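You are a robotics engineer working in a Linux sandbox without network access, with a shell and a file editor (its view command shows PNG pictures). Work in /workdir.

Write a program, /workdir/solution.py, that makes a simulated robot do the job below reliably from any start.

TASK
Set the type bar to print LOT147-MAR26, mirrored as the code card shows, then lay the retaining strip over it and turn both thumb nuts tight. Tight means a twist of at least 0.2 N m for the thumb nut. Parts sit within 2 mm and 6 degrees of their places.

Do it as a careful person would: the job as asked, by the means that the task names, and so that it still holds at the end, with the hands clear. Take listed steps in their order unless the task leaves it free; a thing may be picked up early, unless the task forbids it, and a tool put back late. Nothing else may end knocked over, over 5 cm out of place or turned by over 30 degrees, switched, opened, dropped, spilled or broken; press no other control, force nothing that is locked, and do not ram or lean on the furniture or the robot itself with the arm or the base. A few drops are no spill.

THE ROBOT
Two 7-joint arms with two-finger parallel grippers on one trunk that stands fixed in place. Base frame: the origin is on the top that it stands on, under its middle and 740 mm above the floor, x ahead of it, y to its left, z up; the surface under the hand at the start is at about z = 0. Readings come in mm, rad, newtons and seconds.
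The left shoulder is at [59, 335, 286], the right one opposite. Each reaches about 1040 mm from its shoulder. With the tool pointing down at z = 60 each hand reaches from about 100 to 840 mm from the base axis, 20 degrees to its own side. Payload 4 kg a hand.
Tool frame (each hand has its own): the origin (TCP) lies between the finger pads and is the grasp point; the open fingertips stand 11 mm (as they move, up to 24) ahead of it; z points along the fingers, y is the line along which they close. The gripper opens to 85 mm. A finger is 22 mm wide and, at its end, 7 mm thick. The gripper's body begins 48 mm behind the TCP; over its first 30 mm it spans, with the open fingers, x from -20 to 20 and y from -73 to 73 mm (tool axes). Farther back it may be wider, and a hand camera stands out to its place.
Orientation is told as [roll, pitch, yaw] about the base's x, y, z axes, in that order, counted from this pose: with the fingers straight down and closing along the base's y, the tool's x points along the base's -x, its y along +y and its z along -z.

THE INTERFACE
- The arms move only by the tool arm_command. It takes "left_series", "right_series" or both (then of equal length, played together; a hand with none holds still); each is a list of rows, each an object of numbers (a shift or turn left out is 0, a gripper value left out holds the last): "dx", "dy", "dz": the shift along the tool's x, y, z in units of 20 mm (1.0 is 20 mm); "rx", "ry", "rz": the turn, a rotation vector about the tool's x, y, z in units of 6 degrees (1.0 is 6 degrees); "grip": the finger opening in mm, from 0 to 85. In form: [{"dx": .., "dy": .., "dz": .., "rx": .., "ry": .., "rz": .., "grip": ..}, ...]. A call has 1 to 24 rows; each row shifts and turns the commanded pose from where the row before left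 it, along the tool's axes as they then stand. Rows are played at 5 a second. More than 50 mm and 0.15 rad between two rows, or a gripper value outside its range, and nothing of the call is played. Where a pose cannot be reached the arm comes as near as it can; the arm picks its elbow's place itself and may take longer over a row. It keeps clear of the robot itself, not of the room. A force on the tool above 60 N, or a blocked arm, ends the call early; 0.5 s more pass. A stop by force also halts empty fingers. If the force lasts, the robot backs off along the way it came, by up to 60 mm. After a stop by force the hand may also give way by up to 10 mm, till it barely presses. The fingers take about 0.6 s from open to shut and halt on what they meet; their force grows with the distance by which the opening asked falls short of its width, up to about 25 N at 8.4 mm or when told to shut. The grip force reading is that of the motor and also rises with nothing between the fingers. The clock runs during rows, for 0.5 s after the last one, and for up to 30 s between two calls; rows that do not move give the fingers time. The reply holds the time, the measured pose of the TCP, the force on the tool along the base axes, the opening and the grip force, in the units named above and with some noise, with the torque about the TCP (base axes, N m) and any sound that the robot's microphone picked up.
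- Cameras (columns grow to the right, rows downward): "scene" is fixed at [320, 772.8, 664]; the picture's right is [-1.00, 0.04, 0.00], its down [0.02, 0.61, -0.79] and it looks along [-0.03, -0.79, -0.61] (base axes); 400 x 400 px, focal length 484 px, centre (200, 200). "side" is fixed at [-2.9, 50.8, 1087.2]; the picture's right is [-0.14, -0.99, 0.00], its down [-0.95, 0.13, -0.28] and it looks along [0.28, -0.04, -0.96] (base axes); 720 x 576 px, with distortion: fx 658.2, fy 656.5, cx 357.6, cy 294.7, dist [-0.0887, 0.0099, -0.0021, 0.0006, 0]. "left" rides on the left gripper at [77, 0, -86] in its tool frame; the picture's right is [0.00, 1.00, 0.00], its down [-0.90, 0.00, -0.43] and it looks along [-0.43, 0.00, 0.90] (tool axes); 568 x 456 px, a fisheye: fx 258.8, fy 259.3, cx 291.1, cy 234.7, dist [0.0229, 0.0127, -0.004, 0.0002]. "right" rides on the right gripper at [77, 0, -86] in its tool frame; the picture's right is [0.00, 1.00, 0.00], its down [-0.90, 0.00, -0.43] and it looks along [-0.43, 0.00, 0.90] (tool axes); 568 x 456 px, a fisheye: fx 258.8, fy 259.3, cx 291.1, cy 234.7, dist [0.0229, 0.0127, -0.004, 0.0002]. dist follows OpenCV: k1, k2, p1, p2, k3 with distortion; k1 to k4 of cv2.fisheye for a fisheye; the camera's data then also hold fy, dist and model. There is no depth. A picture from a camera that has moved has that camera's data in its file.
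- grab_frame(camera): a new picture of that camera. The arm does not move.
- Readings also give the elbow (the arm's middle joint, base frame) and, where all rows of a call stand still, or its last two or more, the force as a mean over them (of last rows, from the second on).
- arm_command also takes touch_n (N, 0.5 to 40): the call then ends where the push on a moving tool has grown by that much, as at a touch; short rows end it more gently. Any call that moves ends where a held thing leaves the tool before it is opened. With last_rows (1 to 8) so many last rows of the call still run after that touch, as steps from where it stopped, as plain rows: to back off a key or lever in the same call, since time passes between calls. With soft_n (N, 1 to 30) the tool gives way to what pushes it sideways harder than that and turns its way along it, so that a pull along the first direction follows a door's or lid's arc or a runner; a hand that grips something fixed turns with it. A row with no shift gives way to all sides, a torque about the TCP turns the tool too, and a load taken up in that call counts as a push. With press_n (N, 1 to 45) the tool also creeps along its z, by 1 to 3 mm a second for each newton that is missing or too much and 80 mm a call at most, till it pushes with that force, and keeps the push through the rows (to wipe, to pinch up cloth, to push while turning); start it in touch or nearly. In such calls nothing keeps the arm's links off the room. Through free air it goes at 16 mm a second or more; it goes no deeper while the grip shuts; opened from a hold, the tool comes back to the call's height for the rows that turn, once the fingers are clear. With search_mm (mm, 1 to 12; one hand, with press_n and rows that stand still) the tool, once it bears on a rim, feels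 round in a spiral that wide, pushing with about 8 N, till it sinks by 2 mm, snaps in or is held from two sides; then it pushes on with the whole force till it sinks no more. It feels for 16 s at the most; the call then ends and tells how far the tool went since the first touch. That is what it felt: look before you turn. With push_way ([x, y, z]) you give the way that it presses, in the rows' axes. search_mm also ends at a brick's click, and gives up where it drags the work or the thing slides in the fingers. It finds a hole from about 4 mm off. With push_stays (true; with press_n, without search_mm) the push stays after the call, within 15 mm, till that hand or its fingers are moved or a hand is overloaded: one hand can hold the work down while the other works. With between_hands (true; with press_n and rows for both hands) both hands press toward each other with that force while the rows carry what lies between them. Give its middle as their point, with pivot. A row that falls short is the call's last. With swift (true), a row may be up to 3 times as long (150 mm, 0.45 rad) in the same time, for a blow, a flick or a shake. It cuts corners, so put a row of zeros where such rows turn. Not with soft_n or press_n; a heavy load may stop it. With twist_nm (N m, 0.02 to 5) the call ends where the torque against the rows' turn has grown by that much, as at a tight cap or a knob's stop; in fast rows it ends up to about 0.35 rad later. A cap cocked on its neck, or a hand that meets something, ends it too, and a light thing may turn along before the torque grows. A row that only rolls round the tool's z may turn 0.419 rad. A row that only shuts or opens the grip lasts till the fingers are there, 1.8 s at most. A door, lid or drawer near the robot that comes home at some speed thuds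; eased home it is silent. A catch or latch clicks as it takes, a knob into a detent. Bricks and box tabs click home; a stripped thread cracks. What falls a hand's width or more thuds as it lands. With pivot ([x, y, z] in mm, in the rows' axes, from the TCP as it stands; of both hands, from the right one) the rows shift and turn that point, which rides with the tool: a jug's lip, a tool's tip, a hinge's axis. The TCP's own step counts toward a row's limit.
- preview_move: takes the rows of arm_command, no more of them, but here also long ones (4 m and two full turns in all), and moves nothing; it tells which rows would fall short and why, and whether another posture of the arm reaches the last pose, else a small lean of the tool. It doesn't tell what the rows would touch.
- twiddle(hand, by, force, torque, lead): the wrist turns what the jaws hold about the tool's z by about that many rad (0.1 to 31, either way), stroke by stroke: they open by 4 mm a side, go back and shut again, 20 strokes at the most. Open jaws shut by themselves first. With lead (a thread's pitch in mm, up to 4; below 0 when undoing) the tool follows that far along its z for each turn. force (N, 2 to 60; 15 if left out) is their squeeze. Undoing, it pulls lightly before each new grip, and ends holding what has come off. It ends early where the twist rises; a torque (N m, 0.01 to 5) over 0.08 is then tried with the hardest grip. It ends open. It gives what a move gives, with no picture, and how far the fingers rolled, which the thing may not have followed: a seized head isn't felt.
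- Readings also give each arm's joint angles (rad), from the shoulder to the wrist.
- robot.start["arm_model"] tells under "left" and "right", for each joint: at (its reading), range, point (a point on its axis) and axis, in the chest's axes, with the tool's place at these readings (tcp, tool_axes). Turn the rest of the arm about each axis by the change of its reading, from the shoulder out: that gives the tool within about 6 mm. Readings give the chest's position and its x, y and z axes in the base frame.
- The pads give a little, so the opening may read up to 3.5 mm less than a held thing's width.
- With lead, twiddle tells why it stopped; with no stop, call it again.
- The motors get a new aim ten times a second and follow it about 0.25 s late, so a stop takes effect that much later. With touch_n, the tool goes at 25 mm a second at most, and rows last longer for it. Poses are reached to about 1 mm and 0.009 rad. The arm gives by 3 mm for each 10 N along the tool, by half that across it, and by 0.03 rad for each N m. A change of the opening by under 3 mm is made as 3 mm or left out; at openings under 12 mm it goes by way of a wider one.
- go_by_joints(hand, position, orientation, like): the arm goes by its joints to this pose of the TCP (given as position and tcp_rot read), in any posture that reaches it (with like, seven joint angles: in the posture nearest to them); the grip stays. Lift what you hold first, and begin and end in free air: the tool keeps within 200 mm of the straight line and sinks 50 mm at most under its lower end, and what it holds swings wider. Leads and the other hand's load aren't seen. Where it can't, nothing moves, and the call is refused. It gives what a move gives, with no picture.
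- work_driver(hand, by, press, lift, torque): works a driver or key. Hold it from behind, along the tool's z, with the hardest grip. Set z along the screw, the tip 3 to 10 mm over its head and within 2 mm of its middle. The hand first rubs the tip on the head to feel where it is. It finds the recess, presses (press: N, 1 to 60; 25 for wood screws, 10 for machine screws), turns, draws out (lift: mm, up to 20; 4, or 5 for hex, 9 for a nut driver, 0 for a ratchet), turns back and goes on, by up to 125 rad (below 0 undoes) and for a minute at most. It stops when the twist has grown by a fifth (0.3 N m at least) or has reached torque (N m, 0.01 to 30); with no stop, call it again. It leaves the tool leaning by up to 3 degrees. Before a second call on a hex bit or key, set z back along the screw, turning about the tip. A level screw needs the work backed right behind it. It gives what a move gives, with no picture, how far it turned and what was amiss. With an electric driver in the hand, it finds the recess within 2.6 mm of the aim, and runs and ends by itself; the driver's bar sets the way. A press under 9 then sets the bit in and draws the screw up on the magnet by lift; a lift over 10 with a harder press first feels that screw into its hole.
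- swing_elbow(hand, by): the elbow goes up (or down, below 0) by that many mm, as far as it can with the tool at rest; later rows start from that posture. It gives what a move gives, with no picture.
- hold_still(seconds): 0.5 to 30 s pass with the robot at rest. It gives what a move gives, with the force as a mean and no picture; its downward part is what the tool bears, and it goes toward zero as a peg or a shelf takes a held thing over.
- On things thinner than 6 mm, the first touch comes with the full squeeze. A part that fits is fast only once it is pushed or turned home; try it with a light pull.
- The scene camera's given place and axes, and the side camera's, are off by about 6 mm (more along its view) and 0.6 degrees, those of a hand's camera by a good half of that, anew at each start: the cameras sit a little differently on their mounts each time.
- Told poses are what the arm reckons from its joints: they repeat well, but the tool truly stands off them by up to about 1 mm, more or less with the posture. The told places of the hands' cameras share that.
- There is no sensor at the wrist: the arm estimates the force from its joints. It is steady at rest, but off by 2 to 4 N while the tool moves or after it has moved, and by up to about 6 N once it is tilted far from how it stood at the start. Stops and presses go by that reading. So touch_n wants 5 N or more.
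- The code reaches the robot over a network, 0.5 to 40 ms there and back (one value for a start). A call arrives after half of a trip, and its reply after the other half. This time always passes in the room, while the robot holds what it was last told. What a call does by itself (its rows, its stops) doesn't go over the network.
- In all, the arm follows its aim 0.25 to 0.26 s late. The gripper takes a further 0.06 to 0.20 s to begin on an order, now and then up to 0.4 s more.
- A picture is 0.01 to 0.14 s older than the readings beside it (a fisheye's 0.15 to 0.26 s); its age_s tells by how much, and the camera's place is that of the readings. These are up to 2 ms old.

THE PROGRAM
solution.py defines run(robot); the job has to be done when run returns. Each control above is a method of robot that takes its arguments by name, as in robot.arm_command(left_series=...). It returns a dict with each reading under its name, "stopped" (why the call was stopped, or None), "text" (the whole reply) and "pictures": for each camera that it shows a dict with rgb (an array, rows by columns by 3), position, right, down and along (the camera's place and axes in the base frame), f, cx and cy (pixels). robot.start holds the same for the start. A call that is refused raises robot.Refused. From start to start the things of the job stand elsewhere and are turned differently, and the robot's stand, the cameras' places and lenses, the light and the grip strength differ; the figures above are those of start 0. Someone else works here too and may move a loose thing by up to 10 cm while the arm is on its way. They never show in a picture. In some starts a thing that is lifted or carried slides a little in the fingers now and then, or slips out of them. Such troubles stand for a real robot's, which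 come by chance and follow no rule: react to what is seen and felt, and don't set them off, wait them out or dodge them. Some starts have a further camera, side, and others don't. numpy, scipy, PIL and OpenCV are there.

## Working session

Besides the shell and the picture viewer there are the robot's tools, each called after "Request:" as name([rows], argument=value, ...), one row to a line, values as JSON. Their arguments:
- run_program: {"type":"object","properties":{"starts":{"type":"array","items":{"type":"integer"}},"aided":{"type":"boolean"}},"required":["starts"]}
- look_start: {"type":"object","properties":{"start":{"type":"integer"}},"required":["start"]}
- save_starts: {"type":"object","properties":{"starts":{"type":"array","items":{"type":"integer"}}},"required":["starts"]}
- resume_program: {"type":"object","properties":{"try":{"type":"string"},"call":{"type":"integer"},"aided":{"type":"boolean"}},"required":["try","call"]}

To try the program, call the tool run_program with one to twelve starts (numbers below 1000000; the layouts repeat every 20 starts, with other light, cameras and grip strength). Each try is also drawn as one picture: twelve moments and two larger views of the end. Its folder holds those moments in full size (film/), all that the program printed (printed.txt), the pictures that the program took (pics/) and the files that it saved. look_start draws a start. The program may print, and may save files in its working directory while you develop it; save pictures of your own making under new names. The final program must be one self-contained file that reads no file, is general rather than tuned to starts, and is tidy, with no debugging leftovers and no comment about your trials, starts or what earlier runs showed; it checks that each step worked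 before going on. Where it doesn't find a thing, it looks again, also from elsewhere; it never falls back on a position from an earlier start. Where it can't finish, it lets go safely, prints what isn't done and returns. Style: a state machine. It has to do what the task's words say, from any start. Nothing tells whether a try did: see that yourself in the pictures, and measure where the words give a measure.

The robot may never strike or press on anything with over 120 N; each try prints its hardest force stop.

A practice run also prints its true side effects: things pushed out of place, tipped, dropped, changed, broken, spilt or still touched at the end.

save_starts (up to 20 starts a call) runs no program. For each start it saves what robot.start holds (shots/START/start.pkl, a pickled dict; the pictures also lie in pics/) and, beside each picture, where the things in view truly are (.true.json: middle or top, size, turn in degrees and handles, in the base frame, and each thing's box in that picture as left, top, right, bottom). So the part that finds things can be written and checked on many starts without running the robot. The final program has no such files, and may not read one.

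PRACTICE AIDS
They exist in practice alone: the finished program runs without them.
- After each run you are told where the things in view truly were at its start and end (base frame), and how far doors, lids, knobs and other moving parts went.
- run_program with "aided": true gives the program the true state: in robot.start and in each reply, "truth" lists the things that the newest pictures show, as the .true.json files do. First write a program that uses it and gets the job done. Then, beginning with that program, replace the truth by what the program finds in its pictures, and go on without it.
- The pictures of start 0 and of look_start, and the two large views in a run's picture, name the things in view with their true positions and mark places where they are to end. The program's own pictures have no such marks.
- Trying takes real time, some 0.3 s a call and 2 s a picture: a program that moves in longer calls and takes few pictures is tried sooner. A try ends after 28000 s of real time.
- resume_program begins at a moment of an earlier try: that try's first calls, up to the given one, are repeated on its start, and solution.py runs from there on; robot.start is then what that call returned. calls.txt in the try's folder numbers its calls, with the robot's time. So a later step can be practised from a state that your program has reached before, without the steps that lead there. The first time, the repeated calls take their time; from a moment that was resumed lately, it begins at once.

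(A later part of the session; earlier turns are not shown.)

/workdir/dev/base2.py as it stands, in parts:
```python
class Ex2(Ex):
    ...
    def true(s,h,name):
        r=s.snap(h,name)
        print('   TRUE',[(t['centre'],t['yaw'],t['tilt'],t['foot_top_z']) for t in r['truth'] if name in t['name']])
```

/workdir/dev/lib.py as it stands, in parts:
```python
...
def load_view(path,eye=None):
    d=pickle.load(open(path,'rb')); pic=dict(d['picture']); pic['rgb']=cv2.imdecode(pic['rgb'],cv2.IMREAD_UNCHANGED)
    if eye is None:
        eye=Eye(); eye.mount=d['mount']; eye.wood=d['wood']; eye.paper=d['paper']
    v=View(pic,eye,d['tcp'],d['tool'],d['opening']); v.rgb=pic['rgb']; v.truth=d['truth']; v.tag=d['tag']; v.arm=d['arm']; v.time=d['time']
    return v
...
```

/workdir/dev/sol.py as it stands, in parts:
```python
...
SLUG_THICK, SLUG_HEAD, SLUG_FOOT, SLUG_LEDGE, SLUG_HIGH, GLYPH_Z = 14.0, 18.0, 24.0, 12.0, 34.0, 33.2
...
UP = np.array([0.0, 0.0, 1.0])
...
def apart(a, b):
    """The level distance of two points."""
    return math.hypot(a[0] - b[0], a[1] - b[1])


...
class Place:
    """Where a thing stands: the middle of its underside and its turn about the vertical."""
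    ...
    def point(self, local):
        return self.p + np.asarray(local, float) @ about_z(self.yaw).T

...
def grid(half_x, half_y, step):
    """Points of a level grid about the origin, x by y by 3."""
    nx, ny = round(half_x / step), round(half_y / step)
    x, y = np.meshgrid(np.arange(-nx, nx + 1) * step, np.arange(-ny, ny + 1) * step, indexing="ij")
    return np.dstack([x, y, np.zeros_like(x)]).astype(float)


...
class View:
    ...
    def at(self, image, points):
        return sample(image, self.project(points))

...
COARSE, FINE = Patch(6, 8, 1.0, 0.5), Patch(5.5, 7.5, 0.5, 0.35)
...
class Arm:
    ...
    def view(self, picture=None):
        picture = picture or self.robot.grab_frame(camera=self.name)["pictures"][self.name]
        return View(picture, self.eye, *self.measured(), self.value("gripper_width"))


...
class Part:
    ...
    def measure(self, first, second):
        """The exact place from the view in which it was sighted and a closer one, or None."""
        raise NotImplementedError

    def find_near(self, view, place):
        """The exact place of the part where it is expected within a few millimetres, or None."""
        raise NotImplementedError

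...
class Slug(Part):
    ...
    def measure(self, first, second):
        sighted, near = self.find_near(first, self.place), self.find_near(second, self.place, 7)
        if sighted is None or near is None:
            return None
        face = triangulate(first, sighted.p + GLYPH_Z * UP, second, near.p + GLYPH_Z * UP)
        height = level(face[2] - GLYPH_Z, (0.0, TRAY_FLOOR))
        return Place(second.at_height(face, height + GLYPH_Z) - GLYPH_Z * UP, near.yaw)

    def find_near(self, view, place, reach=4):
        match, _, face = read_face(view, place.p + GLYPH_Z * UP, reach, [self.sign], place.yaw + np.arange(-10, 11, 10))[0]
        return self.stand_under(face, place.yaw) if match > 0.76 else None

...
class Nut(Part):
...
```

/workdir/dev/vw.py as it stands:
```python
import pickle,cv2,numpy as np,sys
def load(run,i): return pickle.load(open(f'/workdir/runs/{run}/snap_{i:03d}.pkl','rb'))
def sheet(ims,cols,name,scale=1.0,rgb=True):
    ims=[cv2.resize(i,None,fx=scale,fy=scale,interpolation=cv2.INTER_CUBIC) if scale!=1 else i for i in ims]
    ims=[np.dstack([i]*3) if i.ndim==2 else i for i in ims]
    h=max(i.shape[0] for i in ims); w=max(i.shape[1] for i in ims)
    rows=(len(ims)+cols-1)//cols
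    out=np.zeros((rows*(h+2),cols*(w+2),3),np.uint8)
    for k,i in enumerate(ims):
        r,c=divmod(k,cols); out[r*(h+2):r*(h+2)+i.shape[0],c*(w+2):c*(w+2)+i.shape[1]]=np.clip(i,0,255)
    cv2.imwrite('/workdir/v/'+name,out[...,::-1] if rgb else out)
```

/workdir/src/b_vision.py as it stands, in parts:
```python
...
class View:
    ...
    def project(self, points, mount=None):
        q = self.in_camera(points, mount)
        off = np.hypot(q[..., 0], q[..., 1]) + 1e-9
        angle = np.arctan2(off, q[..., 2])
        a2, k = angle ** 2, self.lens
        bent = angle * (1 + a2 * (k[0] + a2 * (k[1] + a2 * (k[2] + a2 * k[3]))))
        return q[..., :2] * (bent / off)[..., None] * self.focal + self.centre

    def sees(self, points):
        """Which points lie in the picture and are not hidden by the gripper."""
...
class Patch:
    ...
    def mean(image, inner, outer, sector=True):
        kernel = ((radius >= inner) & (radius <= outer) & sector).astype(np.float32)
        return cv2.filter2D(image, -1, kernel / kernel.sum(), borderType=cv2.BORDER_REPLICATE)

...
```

```bash
cd /workdir/dev; cat > t21.py <<'EOF'
from lib import *
ims=[]
def crop(v,p,r=45,s=4):
    q=v.project(np.array(p,float)); x,y=np.round(q).astype(int)
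    im=cv2.getRectSubPix(v.rgb,(2*r,2*r),(float(x),float(y))); t=cv2.getRectSubPix(np.clip(v.tone*100+100,0,255).astype(np.uint8),(2*r,2*r),(float(x),float(y)))
    return [cv2.resize(im,None,fx=s*.75,fy=s*.75,interpolation=cv2.INTER_CUBIC),cv2.resize(t,None,fx=s*.75,fy=s*.75,interpolation=cv2.INTER_CUBIC)]
L=[]
for n in range(29,60):
    v=load_view(f'/workdir/runs/015_start44/view_{n:03d}.pkl')
    p=np.array([391,59,7.])
    if v.sees(p): L.append((np.linalg.norm(v.place-p),n,v))
for d,n,v in sorted(L,key=lambda t:t[0])[:3]:
    print(n,round(d),v.tag); ims+=crop(v,[391,59,7])
v=load_view('/workdir/runs/015_start44/view_024.pkl'); print(v.tag)
t=[t for t in v.truth if 'slug' in t['name']][0]; ims+=crop(v,t['centre'],90,2)
for n in (103,104):
    v=load_view(f'/workdir/runs/015_start46/view_{n:03d}.pkl'); t=[t for t in v.truth if 'nut' in t['name'] and t['tilt']>90]; print(n,v.tag,t)
    if t: ims+=crop(v,t[0]['centre'])
sheet(ims,4,'a.png')
print([t for t in L[0][2].truth if 'slug' not in t['name'] or t['tilt']])
EOF
python t21.py; grep -n -B3 -A6 "left the tool" ../runs/015_start44/log.txt ../runs/015_start46/log.txt | cut -c1-260
```

```text
57 199 search:slug T
35 200 search:slug T
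50 200 search:slug T
carry:slug O
103 carry:right thumb nut [{'name': 'thumb nut', 'centre': [265.0, -123.0, 72.0], 'size': [26.0, 26.0, 12.0], 'yaw': 137.0, 'tilt': 180, 'foot_top_z': [66.0, 78.0]}]
104 find_part:right thumb nut [{'name': 'thumb nut', 'centre': [365.0, -30.0, 6.0], 'size': [26.0, 26.0, 12.0], 'yaw': -169.0, 'tilt': 180, 'foot_top_z': [0.0, 12.0]}]
[{'name': 'letter t slug', 'centre': [391.0, 59.0, 7.0], 'size': [14.0, 24.0, 34.0], 'yaw': -155.0, 'tilt': 90, 'foot_top_z': [0.0, 14.0]}, {'name': 'retaining strip', 'centre': [445.0, -50.0, 16.0], 'size': [282.0, 42.0, 8.0], 'yaw': -90.0, 'tilt': 0, 'foot_top_z': [12.0, 20.0]}, {'name': 'thumb nut', 'centre': [221.0, 210.0, 6.0], 'size': [26.0, 26.0, 12.0], 'yaw': -92.0, 'tilt': 0, 'foot_top_z': [0.0, 12.0]}, {'name': 'thumb nut', 'centre': [152.0, -187.0, 6.0], 'size': [26.0, 26.0, 12.0], 'yaw': -67.0, 'tilt': 0, 'foot_top_z': [0.0, 12.0]}]
../runs/015_start44/log.txt-22-69 v26 t136 c1 l find_part:slug T [358.7, 199.0, 4.0]@75.7 true [([358.0, 199.0, 21.0], 77.0, 0)]
../runs/015_start44/log.txt-23-      in hand at [357.8, 196.0, 43.9]@255.5 exp [358.4, 198.9, 4.0]@75.5 moved [-0.76, -0.0, 0.0] 0.0 true [([359.0, 199.0, 21.0], 74.0, 0)]
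../runs/015_start44/log.txt-24-74 v28 t142 c0 l pick_up:slug T [358.0, 196.1, 43.9]@255.7 final True w 18.0
../runs/015_start44/log.txt:25:      call 80 arm_command l [286.3, -39.2, 120.3] F [-0.7, 1.0, -0.1] w 0.0 stopped in row 19 (left hand): the held thing left the tool; the commanded pose is now the measured one  
../runs/015_start44/log.txt:26:   !! Trouble('the left hand was stopped: stopped in row 19 (left hand): the held thing left the tool; the commanded pose is now the measured one')
../runs/015_start44/log.txt-27-79 v29 t146 c0 l carry:slug T 
../runs/015_start44/log.txt-28-80 v29 t149 c0 l recover:slug T 
../runs/015_start44/log.txt-29-83 v29 t164 c6 r survey:slug T bar [264.4, -50.8, 0.0]@-90.1 strip [442.5, -52.5, 12.0]@-90.0 nuts ['[166.0, -198.0, 0.0]@-90.1', '[223.0, 210.0, 0.0]@-90.1'] specks 13
../runs/015_start44/log.txt-30-92 v33 t164 c0 r calibrate:slug T [('left', [1.1, -1.62, 3.91, 0.2, 0.04, 0.24], '[265.52, -49.85, 0.0]@-90.03'), ('right', [1.7, -0.08, -6.69, -0.37, -0.06, 0.03], '[264.38, -50.79, 0.0]@-90.06')]
../runs/015_start44/log.txt-31-92 v33 t176 c1 l search:slug T LOMA-1367 specks 6
../runs/015_start44/log.txt-32-95 v34 t183 c1 r search:slug T LOMARF-1234567 specks 1
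--
../runs/015_start46/log.txt-128-300 v93 t486 c1 l find_part:right thumb nut [346.2, 94.3, 0.0]@-90.1 true [([310.0, 248.0, 6.0], -137.0, 0), ([346.0, 94.0, 6.0], -152.0, 0)]
../runs/015_start46/log.txt-129-      in hand at [346.1, 94.2, 26.2]@119.9 exp [346.1, 94.2, -0.4]@-90.1 moved [-0.55, 0.15, 0.0] 0.0 true [([310.0, 248.0, 6.0], -137.0, 0), ([346.0, 94.0, 6.0], -152.0, 0)]
../runs/015_start46/log.txt-130-304 v95 t492 c0 l pick_up:right thumb nut [346.2, 94.3, 26.6]@119.9 final True w 26.1
../runs/015_start46/log.txt:131:      call 310 arm_command l [290.9, -57.1, 91.3] F [-1.4, 0.9, -0.6] w 0.0 stopped in row 7 (left hand): the held thing left the tool; the commanded pose is now the measured one  
../runs/015_start46/log.txt:132:   !! Trouble('the left hand was stopped: stopped in row 7 (left hand): the held thing left the tool; the commanded pose is now the measured one')
../runs/015_start46/log.txt-133-309 v96 t494 c0 l carry:right thumb nut 
../runs/015_start46/log.txt-134-310 v96 t497 c0 l recover:right thumb nut 
../runs/015_start46/log.txt-135-313 v96 t512 c7 r survey:right thumb nut bar [265.0, -0.1, 0.0]@-90.1 strip [265.6, 0.1, 34.0]@-90.0 nuts ['[317.5, -36.0, 0.0]@-90.1', '[310.0, 247.5, 0.0]@-90.1'] specks 3
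../runs/015_start46/log.txt-136-322 v100 t512 c0 r calibrate:right thumb nut [('left', [-0.72, -6.4, -2.56, -0.09, 0.4, -0.25], '[265.05, -0.1, 0.0]@-90.11'), ('right', [2.09, 1.41, -5.18, 0.07, -0.06, 0.47], '[264.79, -0.43, 0.0]@-89.98')]
../runs/015_start46/log.txt-137-322 v100 t524 c1 r find_part:right thumb nut [316.9, -35.2, 0.0]@-90.1 true [([310.0, 248.0, 6.0], -137.0, 0), ([318.0, -35.0, 6.0], -169.0, 180)]
../runs/015_start46/log.txt-138-      in hand at [317.2, -35.0, 26.4]@359.9 exp [317.2, -34.9, -0.2]@-90.1 moved [-1.0, 0.0, 0.0] 0.0 true [([310.0, 248.0, 6.0], -137.0, 0), ([318.0, -35.0, 6.0], -169.0, 180)]
--
../runs/015_start46/log.txt-150-348 v107 t556 c0 r carry:right thumb nut 
../runs/015_start46/log.txt-151-      call 352 arm_command r [264.9, -123.3, 74.9] F [-2.1, 1.4, 2.2] w 26.1 stopped in row 5 (right hand): TOUCH  
../runs/015_start46/log.txt-152-350 v108 t560 c0 r put_in:right thumb nut 
../runs/015_start46/log.txt:153:      call 354 arm_command r [265.9, -124.3, 78.2] F [-1.8, 1.2, 2.0] w 0.0 stopped in row 4 (right hand): the held thing left the tool; the commanded pose is now the measured one  
../runs/015_start46/log.txt:154:   !! Trouble('the right hand was stopped: stopped in row 4 (right hand): the held thing left the tool; the commanded pose is now the measured one')
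../runs/015_start46/log.txt-155-352 v108 t564 c0 r run_down:right thumb nut 
../runs/015_start46/log.txt-156-354 v108 t567 c0 r recover:right thumb nut 
../runs/015_start46/log.txt-157-356 v108 t582 c7 l survey:right thumb nut bar [265.0, -0.1, 0.0]@-90.1 strip [265.6, 0.1, 34.0]@-90.0 nuts ['[311.5, 247.5, 0.0]@-90.1', 'None'] specks 4
../runs/015_start46/log.txt-158-365 v112 t582 c0 l calibrate:right thumb nut [('left', [-0.72, -6.4, -2.56, -0.09, 0.4, -0.25], '[265.05, -0.1, 0.0]@-90.11'), ('right', [2.09, 1.41, -5.18, 0.07, -0.06, 0.47], '[264.79, -0.43, 0.0]@-89.98')]
../runs/015_start46/log.txt-159-365 v112 t592 c1 l find_part:right thumb nut [310.3, 248.1, 0.0]@-90.1 true [([310.0, 248.0, 6.0], -137.0, 0), ([266.0, -124.0, 48.0], 61.0, 180)]
../runs/015_start46/log.txt-160-      in hand at [310.3, 248.4, 26.7]@119.9 exp [310.2, 248.4, 0.1]@-90.1 moved [0.35, 0.2, 0.0] 0.0 true [([310.0, 248.0, 6.0], -137.0, 0), ([266.0, -124.0, 48.0], 61.0, 180)]
```

View /workdir/v/a.png

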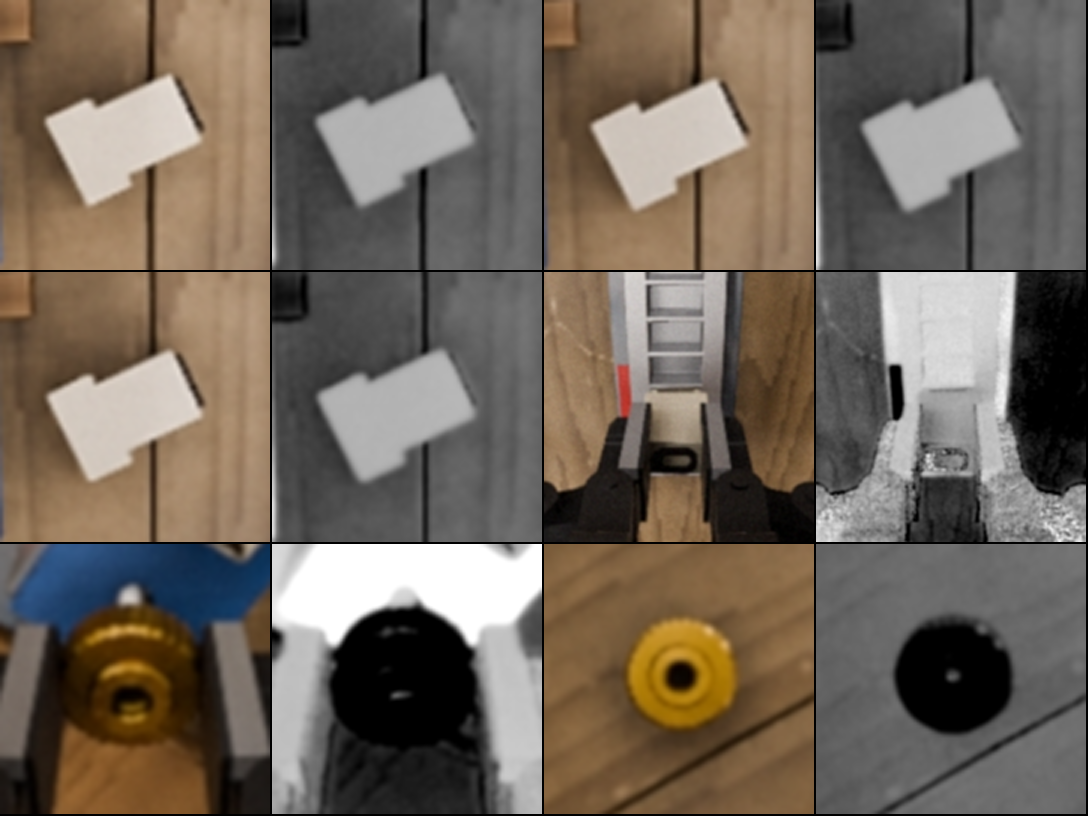

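```bash
cd /workdir; sed -n 138,149p runs/015_start46/log.txt | cut -c1-250; sed -n 160,175p runs/015_start46/log.txt | cut -c1-250; grep -h -A1 "carry:.*nut" runs/015_start{41,44,45,47,49,50,51,52,53,54,55}/log.txt | grep -v "^--" | cut -c1-120 | grep -v carry; python - <<'EOF'
import pickle,json,glob
for i in (0,3):
  for f in glob.glob(f'/workdir/shots/{i}/pics/*scene*.true.json'):
    for t in json.load(open(f))['things']:
        if 'slug' not in t['name']: print({k:v for k,v in t.items() if k!='box'})
s=pickle.load(open('/workdir/shots/0/start.pkl','rb'))
print(s['arm_model']['left']['range'])
EOF
```

```text
      in hand at [317.2, -35.0, 26.4]@359.9 exp [317.2, -34.9, -0.2]@-90.1 moved [-1.0, 0.0, 0.0] 0.0 true [([310.0, 248.0, 6.0], -137.0, 0), ([318.0, -35.0, 6.0], -169.0, 180)]
326 v102 t531 c0 r pick_up:right thumb nut [316.9, -35.2, 26.6]@359.9 final True w 25.5
      in hand at [264.5, -123.1, 92.3]@305.3 exp [265.2, -123.8, 65.7]@-144.7 moved None 54.6 true [([310.0, 248.0, 6.0], -137.0, 0), ([265.0, -123.0, 72.0], 137.0, 180)]
   !! Trouble('the right thumb nut has shifted in the fingers')
331 v103 t534 c0 r carry:right thumb nut 
333 v104 t536 c0 r recover:right thumb nut 
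      call 337 arm_command r [363.9, -29.7, 26.3] F [-1.3, 1.8, 2.6] w 25.5 stopped in row 7 (right hand): TOUCH  
335 v104 t543 c0 r set_down:right thumb nut 
339 v104 t548 c1 r find_part:right thumb nut [363.4, -28.3, 0.0]@-90.1 true [([310.0, 248.0, 6.0], -137.0, 0), ([365.0, -30.0, 6.0], -169.0, 180)]
      in hand at [363.4, -28.4, 26.6]@330.1 exp [363.4, -28.4, 0.0]@-89.9 moved [0.62, -0.13, 0.0] 0.0 true [([310.0, 248.0, 6.0], -137.0, 0), ([365.0, -29.0, 6.0], -169.0, 180)]
343 v106 t554 c0 r pick_up:right thumb nut [363.4, -28.3, 26.6]@329.9 final True w 26.1
      in hand at [265.2, -124.6, 92.2]@305.0 exp [264.7, -124.0, 65.6]@-115.0 moved [-0.1, -0.56, 0.0] 0.0 true [([310.0, 248.0, 6.0], -137.0, 0), ([266.0, -126.0, 72.0], 166.0, 180)]
      in hand at [310.3, 248.4, 26.7]@119.9 exp [310.2, 248.4, 0.1]@-90.1 moved [0.35, 0.2, 0.0] 0.0 true [([310.0, 248.0, 6.0], -137.0, 0), ([266.0, -124.0, 48.0], 61.0, 180)]
369 v114 t599 c0 l pick_up:right thumb nut [310.3, 248.1, 26.6]@119.9 final True w 25.5
      in hand at [264.9, -123.1, 92.1]@125.0 exp [264.9, -123.6, 65.5]@-85.0 moved [-0.16, -0.11, 0.0] 0.0 true [([265.0, -123.0, 71.0], -132.0, 0), ([266.0, -124.0, 48.0], 61.0, 180)]
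374 v115 t604 c0 l carry:right thumb nut 
      call 378 arm_command l [264.3, -123.6, 80.9] F [0.3, 1.3, 0.8] w 25.5 stopped in row 4 (left hand): TOUCH  
      call 379 arm_command l [268.2, -122.7, 80.5] F [-2.0, 3.1, 8.3] w 25.5  {'the left tool went since the first touch': [3.7, 1.0, -0.4]} 
   !! Trouble('the right thumb nut did not go in')
376 v116 t623 c0 l put_in:right thumb nut 
379 v116 t625 c0 l recover:right thumb nut 
      call 383 arm_command l [363.0, 151.1, 26.4] F [-1.1, 1.5, 1.1] w 25.5 stopped in row 7 (left hand): TOUCH  
381 v116 t633 c0 l set_down:right thumb nut 
385 v116 t637 c1 l find_part:right thumb nut [363.1, 151.3, 0.0]@-90.1 true [([363.0, 151.0, 6.0], -137.0, 0), ([266.0, -124.0, 48.0], 58.0, 180)]
      in hand at [363.0, 151.5, 26.3]@119.8 exp [363.0, 151.5, -0.3]@-90.2 moved [-0.3, 0.52, 0.0] 0.0 true [([363.0, 151.0, 6.0], -137.0, 1), ([266.0, -124.0, 48.0], 58.0, 180)]
389 v118 t644 c0 l pick_up:right thumb nut [363.1, 151.3, 26.6]@119.9 final True w 25.5
      in hand at [265.0, -123.8, 93.0]@124.7 exp [264.4, -123.8, 66.4]@-85.3 moved [0.0, 0.0, 0.0] 0.0 true [([265.0, -124.0, 73.0], -132.0, 1), ([266.0, -124.0, 48.0], 58.0, 180)]
394 v119 t647 c0 l carry:right thumb nut 
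      call 334 arm_command l [264.4, -224.6, 75.9] F [-1.0, 0.2, 1.7] w 25.5 stopped in row 5 (left hand): TOUCH  
      call 392 arm_command l [265.3, 23.0, 75.0] F [-1.2, -0.1, 2.6] w 25.5 stopped in row 5 (left hand): TOUCH  
      call 336 arm_command l [214.2, -223.4, 76.6] F [-0.9, -1.1, 0.3] w 25.6 stopped in row 4 (left hand): TOUCH  
      call 394 arm_command l [214.7, 24.0, 75.0] F [-1.0, 1.6, -0.5] w 25.6 stopped in row 5 (left hand): TOUCH  
      call 490 arm_command l [215.7, -73.3, 80.5] F [0.3, 0.4, 0.6] w 26.0  {'head pan, tilt': [0.035, 1.084]} 
      call 566 arm_command r [213.6, 173.6, 80.5] F [3.1, 0.4, -1.6] w 25.6  {'head pan, tilt': [0.035, 1.084]} 
      call 281 arm_command r [265.4, -174.4, 76.5] F [0.7, -0.8, -1.7] w 25.5 stopped in row 4 (right hand): TOUCH  
361 v89 t739 c0 r put_in:left thumb nut 
      call 294 arm_command r [264.5, -173.2, 75.0] F [-0.6, 0.6, -0.2] w 25.6 stopped in row 4 (right hand): TOUCH  
      call 351 arm_command r [264.9, 74.1, 74.5] F [-0.6, 0.4, -0.5] w 26.0 stopped in row 5 (right hand): TOUCH  
      call 283 arm_command l [264.6, -173.6, 80.9] F [0.3, 0.8, 0.9] w 25.6  {'head pan, tilt': [-0.014, 1.004]} 
      call 340 arm_command l [265.6, 73.5, 81.0] F [-0.4, -0.9, 0.4] w 25.6  {'head pan, tilt': [-0.014, 1.004]} 
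318 v101 t524 c0 l put_in:right thumb nut 
      call 379 arm_command r [265.4, 73.8, 75.4] F [-1.0, 0.9, 1.6] w 25.5 stopped in row 5 (right hand): TOUCH  
      call 333 arm_command r [264.1, -172.7, 74.7] F [0.4, -0.4, -0.8] w 25.9 stopped in row 5 (right hand): TOUCH  
      call 390 arm_command r [264.6, 74.4, 74.8] F [-0.4, -0.5, -0.7] w 25.9 stopped in row 5 (right hand): TOUCH  
      call 384 arm_command l [214.7, -174.1, 75.5] F [0.2, 0.5, 0.6] w 25.5 stopped in row 5 (left hand): TOUCH  
      call 455 arm_command l [215.3, 72.6, 74.9] F [-0.6, 0.5, -1.4] w 25.5 stopped in row 5 (left hand): TOUCH  
      call 309 arm_command l [214.8, -173.2, 74.7] F [-4.8, 0.9, -0.9] w 25.6 stopped in row 5 (left hand): TOUCH  
      call 366 arm_command l [214.4, 74.9, 76.0] F [-3.3, 0.3, -0.2] w 25.9 stopped in row 4 (left hand): TOUCH  
{'name': 'retaining strip', 'centre': [395.0, 0.0, 16.0], 'size': [282.0, 42.0, 8.0], 'yaw': -90.0, 'tilt': 0, 'foot_top_z': [12.0, 20.0]}
{'name': 'thumb nut', 'centre': [304.0, 24.0, 6.0], 'size': [26.0, 26.0, 12.0], 'yaw': 51.0, 'tilt': 0, 'foot_top_z': [0.0, 12.0]}
{'name': 'thumb nut', 'centre': [473.0, -123.0, 6.0], 'size': [26.0, 26.0, 12.0], 'yaw': -83.0, 'tilt': 0, 'foot_top_z': [0.0, 12.0]}
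{'name': 'code card', 'centre': [605.0, 205.0, 133.0], 'size': [420.0, 193.0, 265.0], 'yaw': -80.0, 'tilt': 0, 'foot_top_z': [0.0, 265.0]}
{'name': 'retaining strip', 'centre': [395.0, -50.0, 16.0], 'size': [282.0, 42.0, 8.0], 'yaw': -90.0, 'tilt': 0, 'foot_top_z': [12.0, 20.0]}
{'name': 'thumb nut', 'centre': [150.0, 48.0, 6.0], 'size': [26.0, 26.0, 12.0], 'yaw': 151.0, 'tilt': 0, 'foot_top_z': [0.0, 12.0]}
{'name': 'thumb nut', 'centre': [293.0, -76.0, 6.0], 'size': [26.0, 26.0, 12.0], 'yaw': -159.0, 'tilt': 0, 'foot_top_z': [0.0, 12.0]}
[[-3.05433, 3.05433], [-2.19911, 2.19911], [-3.05433, 3.05433], [0.03491, 2.53073], [-3.05433, 3.05433], [-2.04204, 2.04204], [-3.05433, 3.05433]]
```

```bash
cd /workdir/dev; cat > t22.py <<'EOF'
from lib import *
names={}
for run in sorted(glob.glob('/workdir/runs/01[45]_*')):
    fs=sorted(glob.glob(run+'/view_*.pkl'))
    out={}
    for f in fs[:2]+fs[14:18]+fs[-12:]:
        v=load_view(f)
        if not v.tag.startswith(('find_part','search')): continue
        for t in v.truth or []:
            c=np.array(t['centre'],float); names.setdefault(t['name'],(t['size'],t['foot_top_z'],t['centre']))
            if 'nut' in t['name'] and c[2]<10 and apart(v.place,c)<140:
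                P=grid(45,45,1)+c*[1,1,0]+12*UP; r=np.linalg.norm((P-c)[...,:2],axis=2); T=v.at(v.tone,P)
                if v.sees(c): out.setdefault('nut'+v.arm[0],[]).append((np.median(T[(r>4)&(r<11)]),np.percentile(T[(r>4)&(r<11)],90),np.median(T[r>20]),np.percentile(T[r>20],5)))
            if 'slug' in t['name'] and c[2]==21 and apart(v.place,c)<100 and v.sees(c):
                pl=Place(c*[1,1,0]+GLYPH_Z*UP+4*UP,t['yaw']); P=pl.point(FINE.points); L=v.at(v.light,P); T=v.at(v.tone,P)
                out.setdefault('slug'+v.arm[0],[]).append((np.median(T[L>np.percentile(L,70)]),np.median(v.at(v.tone,grid(30,30,2)+c*[1,1,0]))))
    print(run[-11:],{k:np.round(np.median(x,axis=0),2).tolist() for k,x in sorted(out.items())})
for k,x in names.items():
    if 'slug' not in k: print(k,x)
EOF
python t22.py
```

```text
014_start41 {'nutr': [-4.130000114440918, -2.9600000381469727, -0.07999999821186066, -0.20999999344348907], 'slugl': [0.8399999737739563, -0.550000011920929], 'slugr': [0.8100000023841858, -0.49000000953674316]}
014_start42 {'nutl': [-0.36000001430511475, -0.03999999910593033, -0.4699999988079071, -0.7799999713897705], 'slugl': [0.8399999737739563, -1.100000023841858], 'slugr': [0.8199999928474426, -0.6600000262260437]}
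014_start43 {'nutl': [-0.5699999928474426, -0.20000000298023224, -0.029999999329447746, -0.1599999964237213], 'nutr': [-1.5499999523162842, -0.7400000095367432, -0.10999999940395355, -0.28999999165534973], 'slugl': [0.7900000214576721, -0.5699999928474426], 'slugr': [0.7900000214576721, -0.5799999833106995]}
014_start48 {'nutl': [0.15000000596046448, 0.28999999165534973, 0.019999999552965164, -0.25999999046325684], 'slugl': [0.9100000262260437, -0.4099999964237213], 'slugr': [0.7799999713897705, -0.699999988079071]}
015_start41 {'nutl': [-1.9500000476837158, -1.3600000143051147, -0.10000000149011612, -0.25], 'nutr': [-4.079999923706055, -3.140000104904175, -0.029999999329447746, -0.15000000596046448], 'slugl': [0.8600000143051147, -0.5600000023841858], 'slugr': [0.8100000023841858, -0.5099999904632568]}
015_start44 {'nutl': [0.46000000834465027, 0.6200000047683716, 0.019999999552965164, -0.15000000596046448], 'slugl': [0.7699999809265137, -0.5600000023841858], 'slugr': [0.800000011920929, -1.0099999904632568]}
015_start45 {'nutl': [-0.7099999785423279, -0.25, -0.20000000298023224, -0.38999998569488525], 'slugl': [0.8799999952316284, -0.6299999952316284], 'slugr': [0.7799999713897705, -0.5799999833106995]}
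015_start46 {'nutl': [-1.0299999713897705, -0.4099999964237213, -0.15000000596046448, -0.9700000286102295], 'slugl': [0.7099999785423279, -0.6899999976158142]}
015_start47 {'nutl': [0.09000000357627869, 0.27000001072883606, -0.3799999952316284, -0.6000000238418579], 'nutr': [-2.5999999046325684, -1.9800000190734863, -0.4000000059604645, -0.7099999785423279], 'slugl': [0.8500000238418579, -0.8799999952316284], 'slugr': [0.8100000023841858, -0.9900000095367432]}
015_start49 {'nutl': [-5.789999961853027, -4.489999771118164, -0.46000000834465027, -0.6700000166893005], 'nutr': [-3.430000066757202, -2.5199999809265137, -0.07000000029802322, -0.3100000023841858], 'slugl': [0.8600000143051147, -0.7400000095367432], 'slugr': [0.8299999833106995, -0.5799999833106995]}
015_start50 {'nutl': [-0.699999988079071, -0.46000000834465027, -0.2800000011920929, -0.4099999964237213], 'nutr': [-2.380000114440918, -1.6200000047683716, -0.07000000029802322, -0.23000000417232513], 'slugl': [0.8299999833106995, -0.6399999856948853], 'slugr': [0.8199999928474426, -0.5299999713897705]}
015_start51 {'nutl': [-1.1399999856948853, -0.7099999785423279, -0.17000000178813934, -0.4099999964237213], 'slugl': [0.8700000047683716, -0.6800000071525574], 'slugr': [0.8100000023841858, -0.6899999976158142]}
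015_start52 {}
015_start53 {'nutr': [-3.450000047683716, -2.7699999809265137, -0.25, -0.46000000834465027], 'slugl': [0.8899999856948853, -0.6299999952316284], 'slugr': [0.7699999809265137, -0.9200000166893005]}
015_start54 {'nutl': [-0.75, -0.33000001311302185, -0.3499999940395355, -0.6000000238418579], 'slugl': [0.8199999928474426, -0.8299999833106995], 'slugr': [0.8700000047683716, -0.3100000023841858]}
015_start55 {'nutl': [-4.860000133514404, -3.4800000190734863, -0.25, -0.44999998807907104], 'slugl': [0.8899999856948853, -0.6200000047683716], 'slugr': [0.8100000023841858, -0.5099999904632568]}
retaining strip ([282.0, 42.0, 8.0], [12.0, 20.0], [445.0, -100.0, 16.0])
thumb nut ([26.0, 26.0, 12.0], [0.0, 12.0], [484.0, -277.0, 6.0])
type tray ([190.0, 125.0, 10.0], [0.0, 10.0], [350.0, 197.0, 5.0])
wrapped toilet roll ([104.0, 104.0, 98.0], [0.0, 98.0], [730.0, 550.0, 49.0])
strip rest ([172.0, 60.0, 12.0], [0.0, 12.0], [445.0, -50.0, 6.0])
type leaflet ([420.0, 193.0, 265.0], [0.0, 265.0], [676.0, -364.0, 133.0])
four pack ([212.0, 212.0, 102.0], [0.0, 102.0], [705.0, -670.0, 51.0])
code card ([420.0, 193.0, 265.0], [0.0, 265.0], [612.0, 122.0, 133.0])
```

```bash
cd /workdir/dev; cat > t23.py <<'EOF'
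from lib import *
import pickle
D=[]
for run in sorted(glob.glob('/workdir/runs/01[45]_*')):
    fs=sorted(glob.glob(run+'/view_*.pkl'))
    prev=None
    for f in fs[70:]:
        d=pickle.load(open(f,'rb'))
        if d['tag'].startswith('find_part') and 'nut' in d['tag']:
            if prev and prev[1]==d['tag']:
                v=load_view(f); T=[t for t in v.truth if 'nut' in t['name'] and t['centre'][2]<10 and apart(t['centre'],v.tcp)<15]
                if T: D.append((prev[0],f,T[0])); prev=None; continue
            prev=(f,d['tag'])
        else: prev=None
pickle.dump(D,open('nutviews.pkl','wb')); print(len(D))
ims=[]
for a,b,t in D[:36]:
    for f in (a,b):
        v=load_view(f); P=grid(25,25,0.55)+np.array(t['centre'])*[1,1,0]+8*UP
        ims.append(v.at(v.rgb.astype(np.float32),P))
sheet(ims,12,'a.png')
EOF
python t23.py
```

```text
39
```

View /workdir/v/a.png

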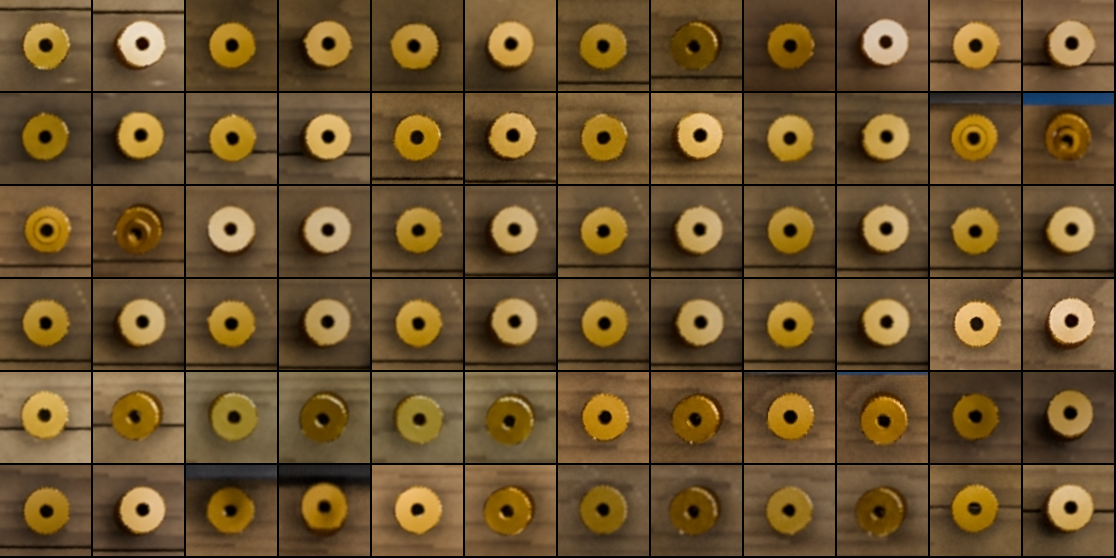

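```bash
cd /workdir/dev; cat > t24.py <<'EOF'
from lib import *
import pickle
D=pickle.load(open('nutviews.pkl','rb'))
def rough(view,top):
    a=np.radians(np.arange(0,360,15))[:,None]; r=np.arange(5,10.1,0.5)
    P=top+np.dstack([r*np.cos(a),r*np.sin(a),0*r*a])
    L=view.at(view.log_light,P)
    k=(r-r.mean())/np.linalg.norm(r-r.mean())
    L=L-L.mean(axis=1,keepdims=True)
    return L.std(axis=1).mean(), np.median((L-(L@k)[:,None]*k).std(axis=1))
for a,b,t in D:
    A,B=load_view(a),load_view(b); n=Nut(1); n.place=Place(np.array(t['centre'])*[1,1,0.],0)
    p=n.measure(A,B)
    if p is None: print('none',a); continue
    top=p.p+12*UP
    print(t['tilt'],np.round(p.p-np.array(t['centre'])*[1,1,0],1),np.round([*rough(A,top),*rough(B,top)],3))
EOF
python t24.py
```

```text
0 [0.2 0.4 0. ] [0.022 0.014 0.01  0.005]
0 [0.  0.4 0. ] [0.014 0.006 0.011 0.005]
0 [ 0.6 -0.6  0. ] [0.021 0.006 0.01  0.006]
0 [-0.6  0.6  0. ] [0.025 0.012 0.033 0.016]
0 [-0.8  0.   0. ] [0.027 0.013 0.008 0.004]
0 [-0.2  0.   0. ] [0.017 0.005 0.009 0.006]
0 [-1.  -0.4  0. ] [0.016 0.008 0.012 0.004]
0 [0.  0.4 0. ] [0.019 0.008 0.012 0.005]
0 [-0.8 -0.2  0. ] [0.027 0.013 0.017 0.01 ]
0 [-0.8  0.4  0. ] [0.021 0.013 0.018 0.008]
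0 [0.2 0.4 0. ] [0.02  0.008 0.011 0.006]
180 [-1.2 -0.2  0. ] [0.084 0.073 0.151 0.078]
180 [-1.6  1.6  0. ] [0.082 0.069 0.17  0.068]
0 [0.2 0.  0. ] [0.007 0.005 0.008 0.005]
0 [0.  0.2 0. ] [0.021 0.008 0.009 0.005]
0 [ 0.2 -0.2  0. ] [0.02  0.007 0.012 0.006]
0 [-0.4  0.2  0. ] [0.022 0.007 0.01  0.004]
0 [ 0.  -0.2  0. ] [0.02  0.008 0.011 0.005]
0 [-0.2  0.4  0. ] [0.022 0.01  0.011 0.005]
0 [-0.4 -0.2  0. ] [0.021 0.007 0.011 0.006]
0 [-0.4  0.4  0. ] [0.022 0.006 0.011 0.006]
0 [0.  0.4 0. ] [0.021 0.008 0.01  0.006]
0 [-0.2  0.4  0. ] [0.025 0.009 0.011 0.006]
0 [-0.2  0.6  0. ] [0.013 0.007 0.012 0.008]
0 [-1.8 -0.2  0. ] [0.014 0.01  0.029 0.009]
0 [-1.   0.6  0. ] [0.015 0.011 0.053 0.02 ]
0 [0.2 0.6 0. ] [0.015 0.009 0.044 0.014]
0 [-0.2  1.2  0. ] [0.017 0.011 0.031 0.014]
0 [-0.2  0.8  0. ] [0.018 0.011 0.024 0.018]
0 [-0.6  0.   0. ] [0.021 0.008 0.014 0.005]
0 [0.6 0.6 0. ] [0.022 0.006 0.01  0.004]
0 [ 0.  -0.2  0. ] [0.041 0.014 0.031 0.008]
0 [-0.8  0.2  0. ] [0.012 0.004 0.033 0.009]
0 [-0.6  0.4  0. ] [0.022 0.013 0.051 0.023]
0 [-0.6  0.2  0. ] [0.02  0.014 0.052 0.023]
0 [-0.8 -0.6  0. ] [0.021 0.01  0.012 0.007]
0 [-0.4 -1.   0. ] [0.024 0.012 0.009 0.006]
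0 [0.  0.8 0. ] [0.017 0.012 0.01  0.004]
0 [-0.4  0.4  0. ] [0.023 0.012 0.02  0.008]
```

```bash
cd /workdir/dev; cat > t25.py <<'EOF'
from lib import *
import pickle,re
D=pickle.load(open('nutviews.pkl','rb'))
E=[]
for a,b,t in D:
    if '015_' not in a or t['tilt']: continue
    A,B=load_view(a),load_view(b); n=Nut(1); c=np.array(t['centre'])*[1,1,0.]; pl=Place(c,0)
    k=int(b[-7:-4]); C=load_view(b[:-7]+'%03d.pkl'%(k+1))
    if not C.tag.startswith('pick_up'): continue
    t2=[t for t in C.truth if 'nut' in t['name'] and apart(t['centre'],c)<5][0]; c2=np.array(t2['centre'])*[1,1,0.]
    x=C.tool[:,0]
    e=[(n.find_near(v,pl).p-cc)@x if n.find_near(v,pl) else np.nan for v,cc in ((A,c),(B,c),(C,c2))]
    E.append(e)
E=np.array(E); print(np.round(E,1).T); print(np.nanmean(E,0),np.nanstd(E,0))
EOF
python t25.py
```

```text
[[-0.1 -0.3 -0.1  0.1  0.   0.1 -0.4  0.3 -0.2  0.4 -0.1  0.2 -0.3 -0.4
   0.3 -0.5  0.5  1.1 -0.1  1.1  0.6 -0.2 -0.   0.6  0.3  0.5  0.1 -0.1
  -0.1  0.3  0.5]
 [-0.2 -0.3 -0.2 -0.7 -0.2  0.1 -0.2  0.3 -0.4  0.2 -0.4 -0.  -0.5 -0.3
  -0.4 -0.5  0.7  1.2  0.1  1.1  0.2 -0.5 -0.2  0.   0.6  0.6  0.5  0.1
   0.2 -0.4  0.1]
 [-0.1 -0.6 -0.7 -0.7 -0.3 -0.1 -0.4 -0.8 -0.1 -0.4 -0.9 -0.4 -0.2  0.2
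  -0.2 -1.1  0.8  0.2 -0.3  0.8 -0.4 -0.8 -1.2  0.2  0.6  0.5  0.2 -1.
   0.  -1.3  0.1]]
[ 0.13810108  0.01025    -0.27180035] [0.39582458 0.47148378 0.57010747]
```

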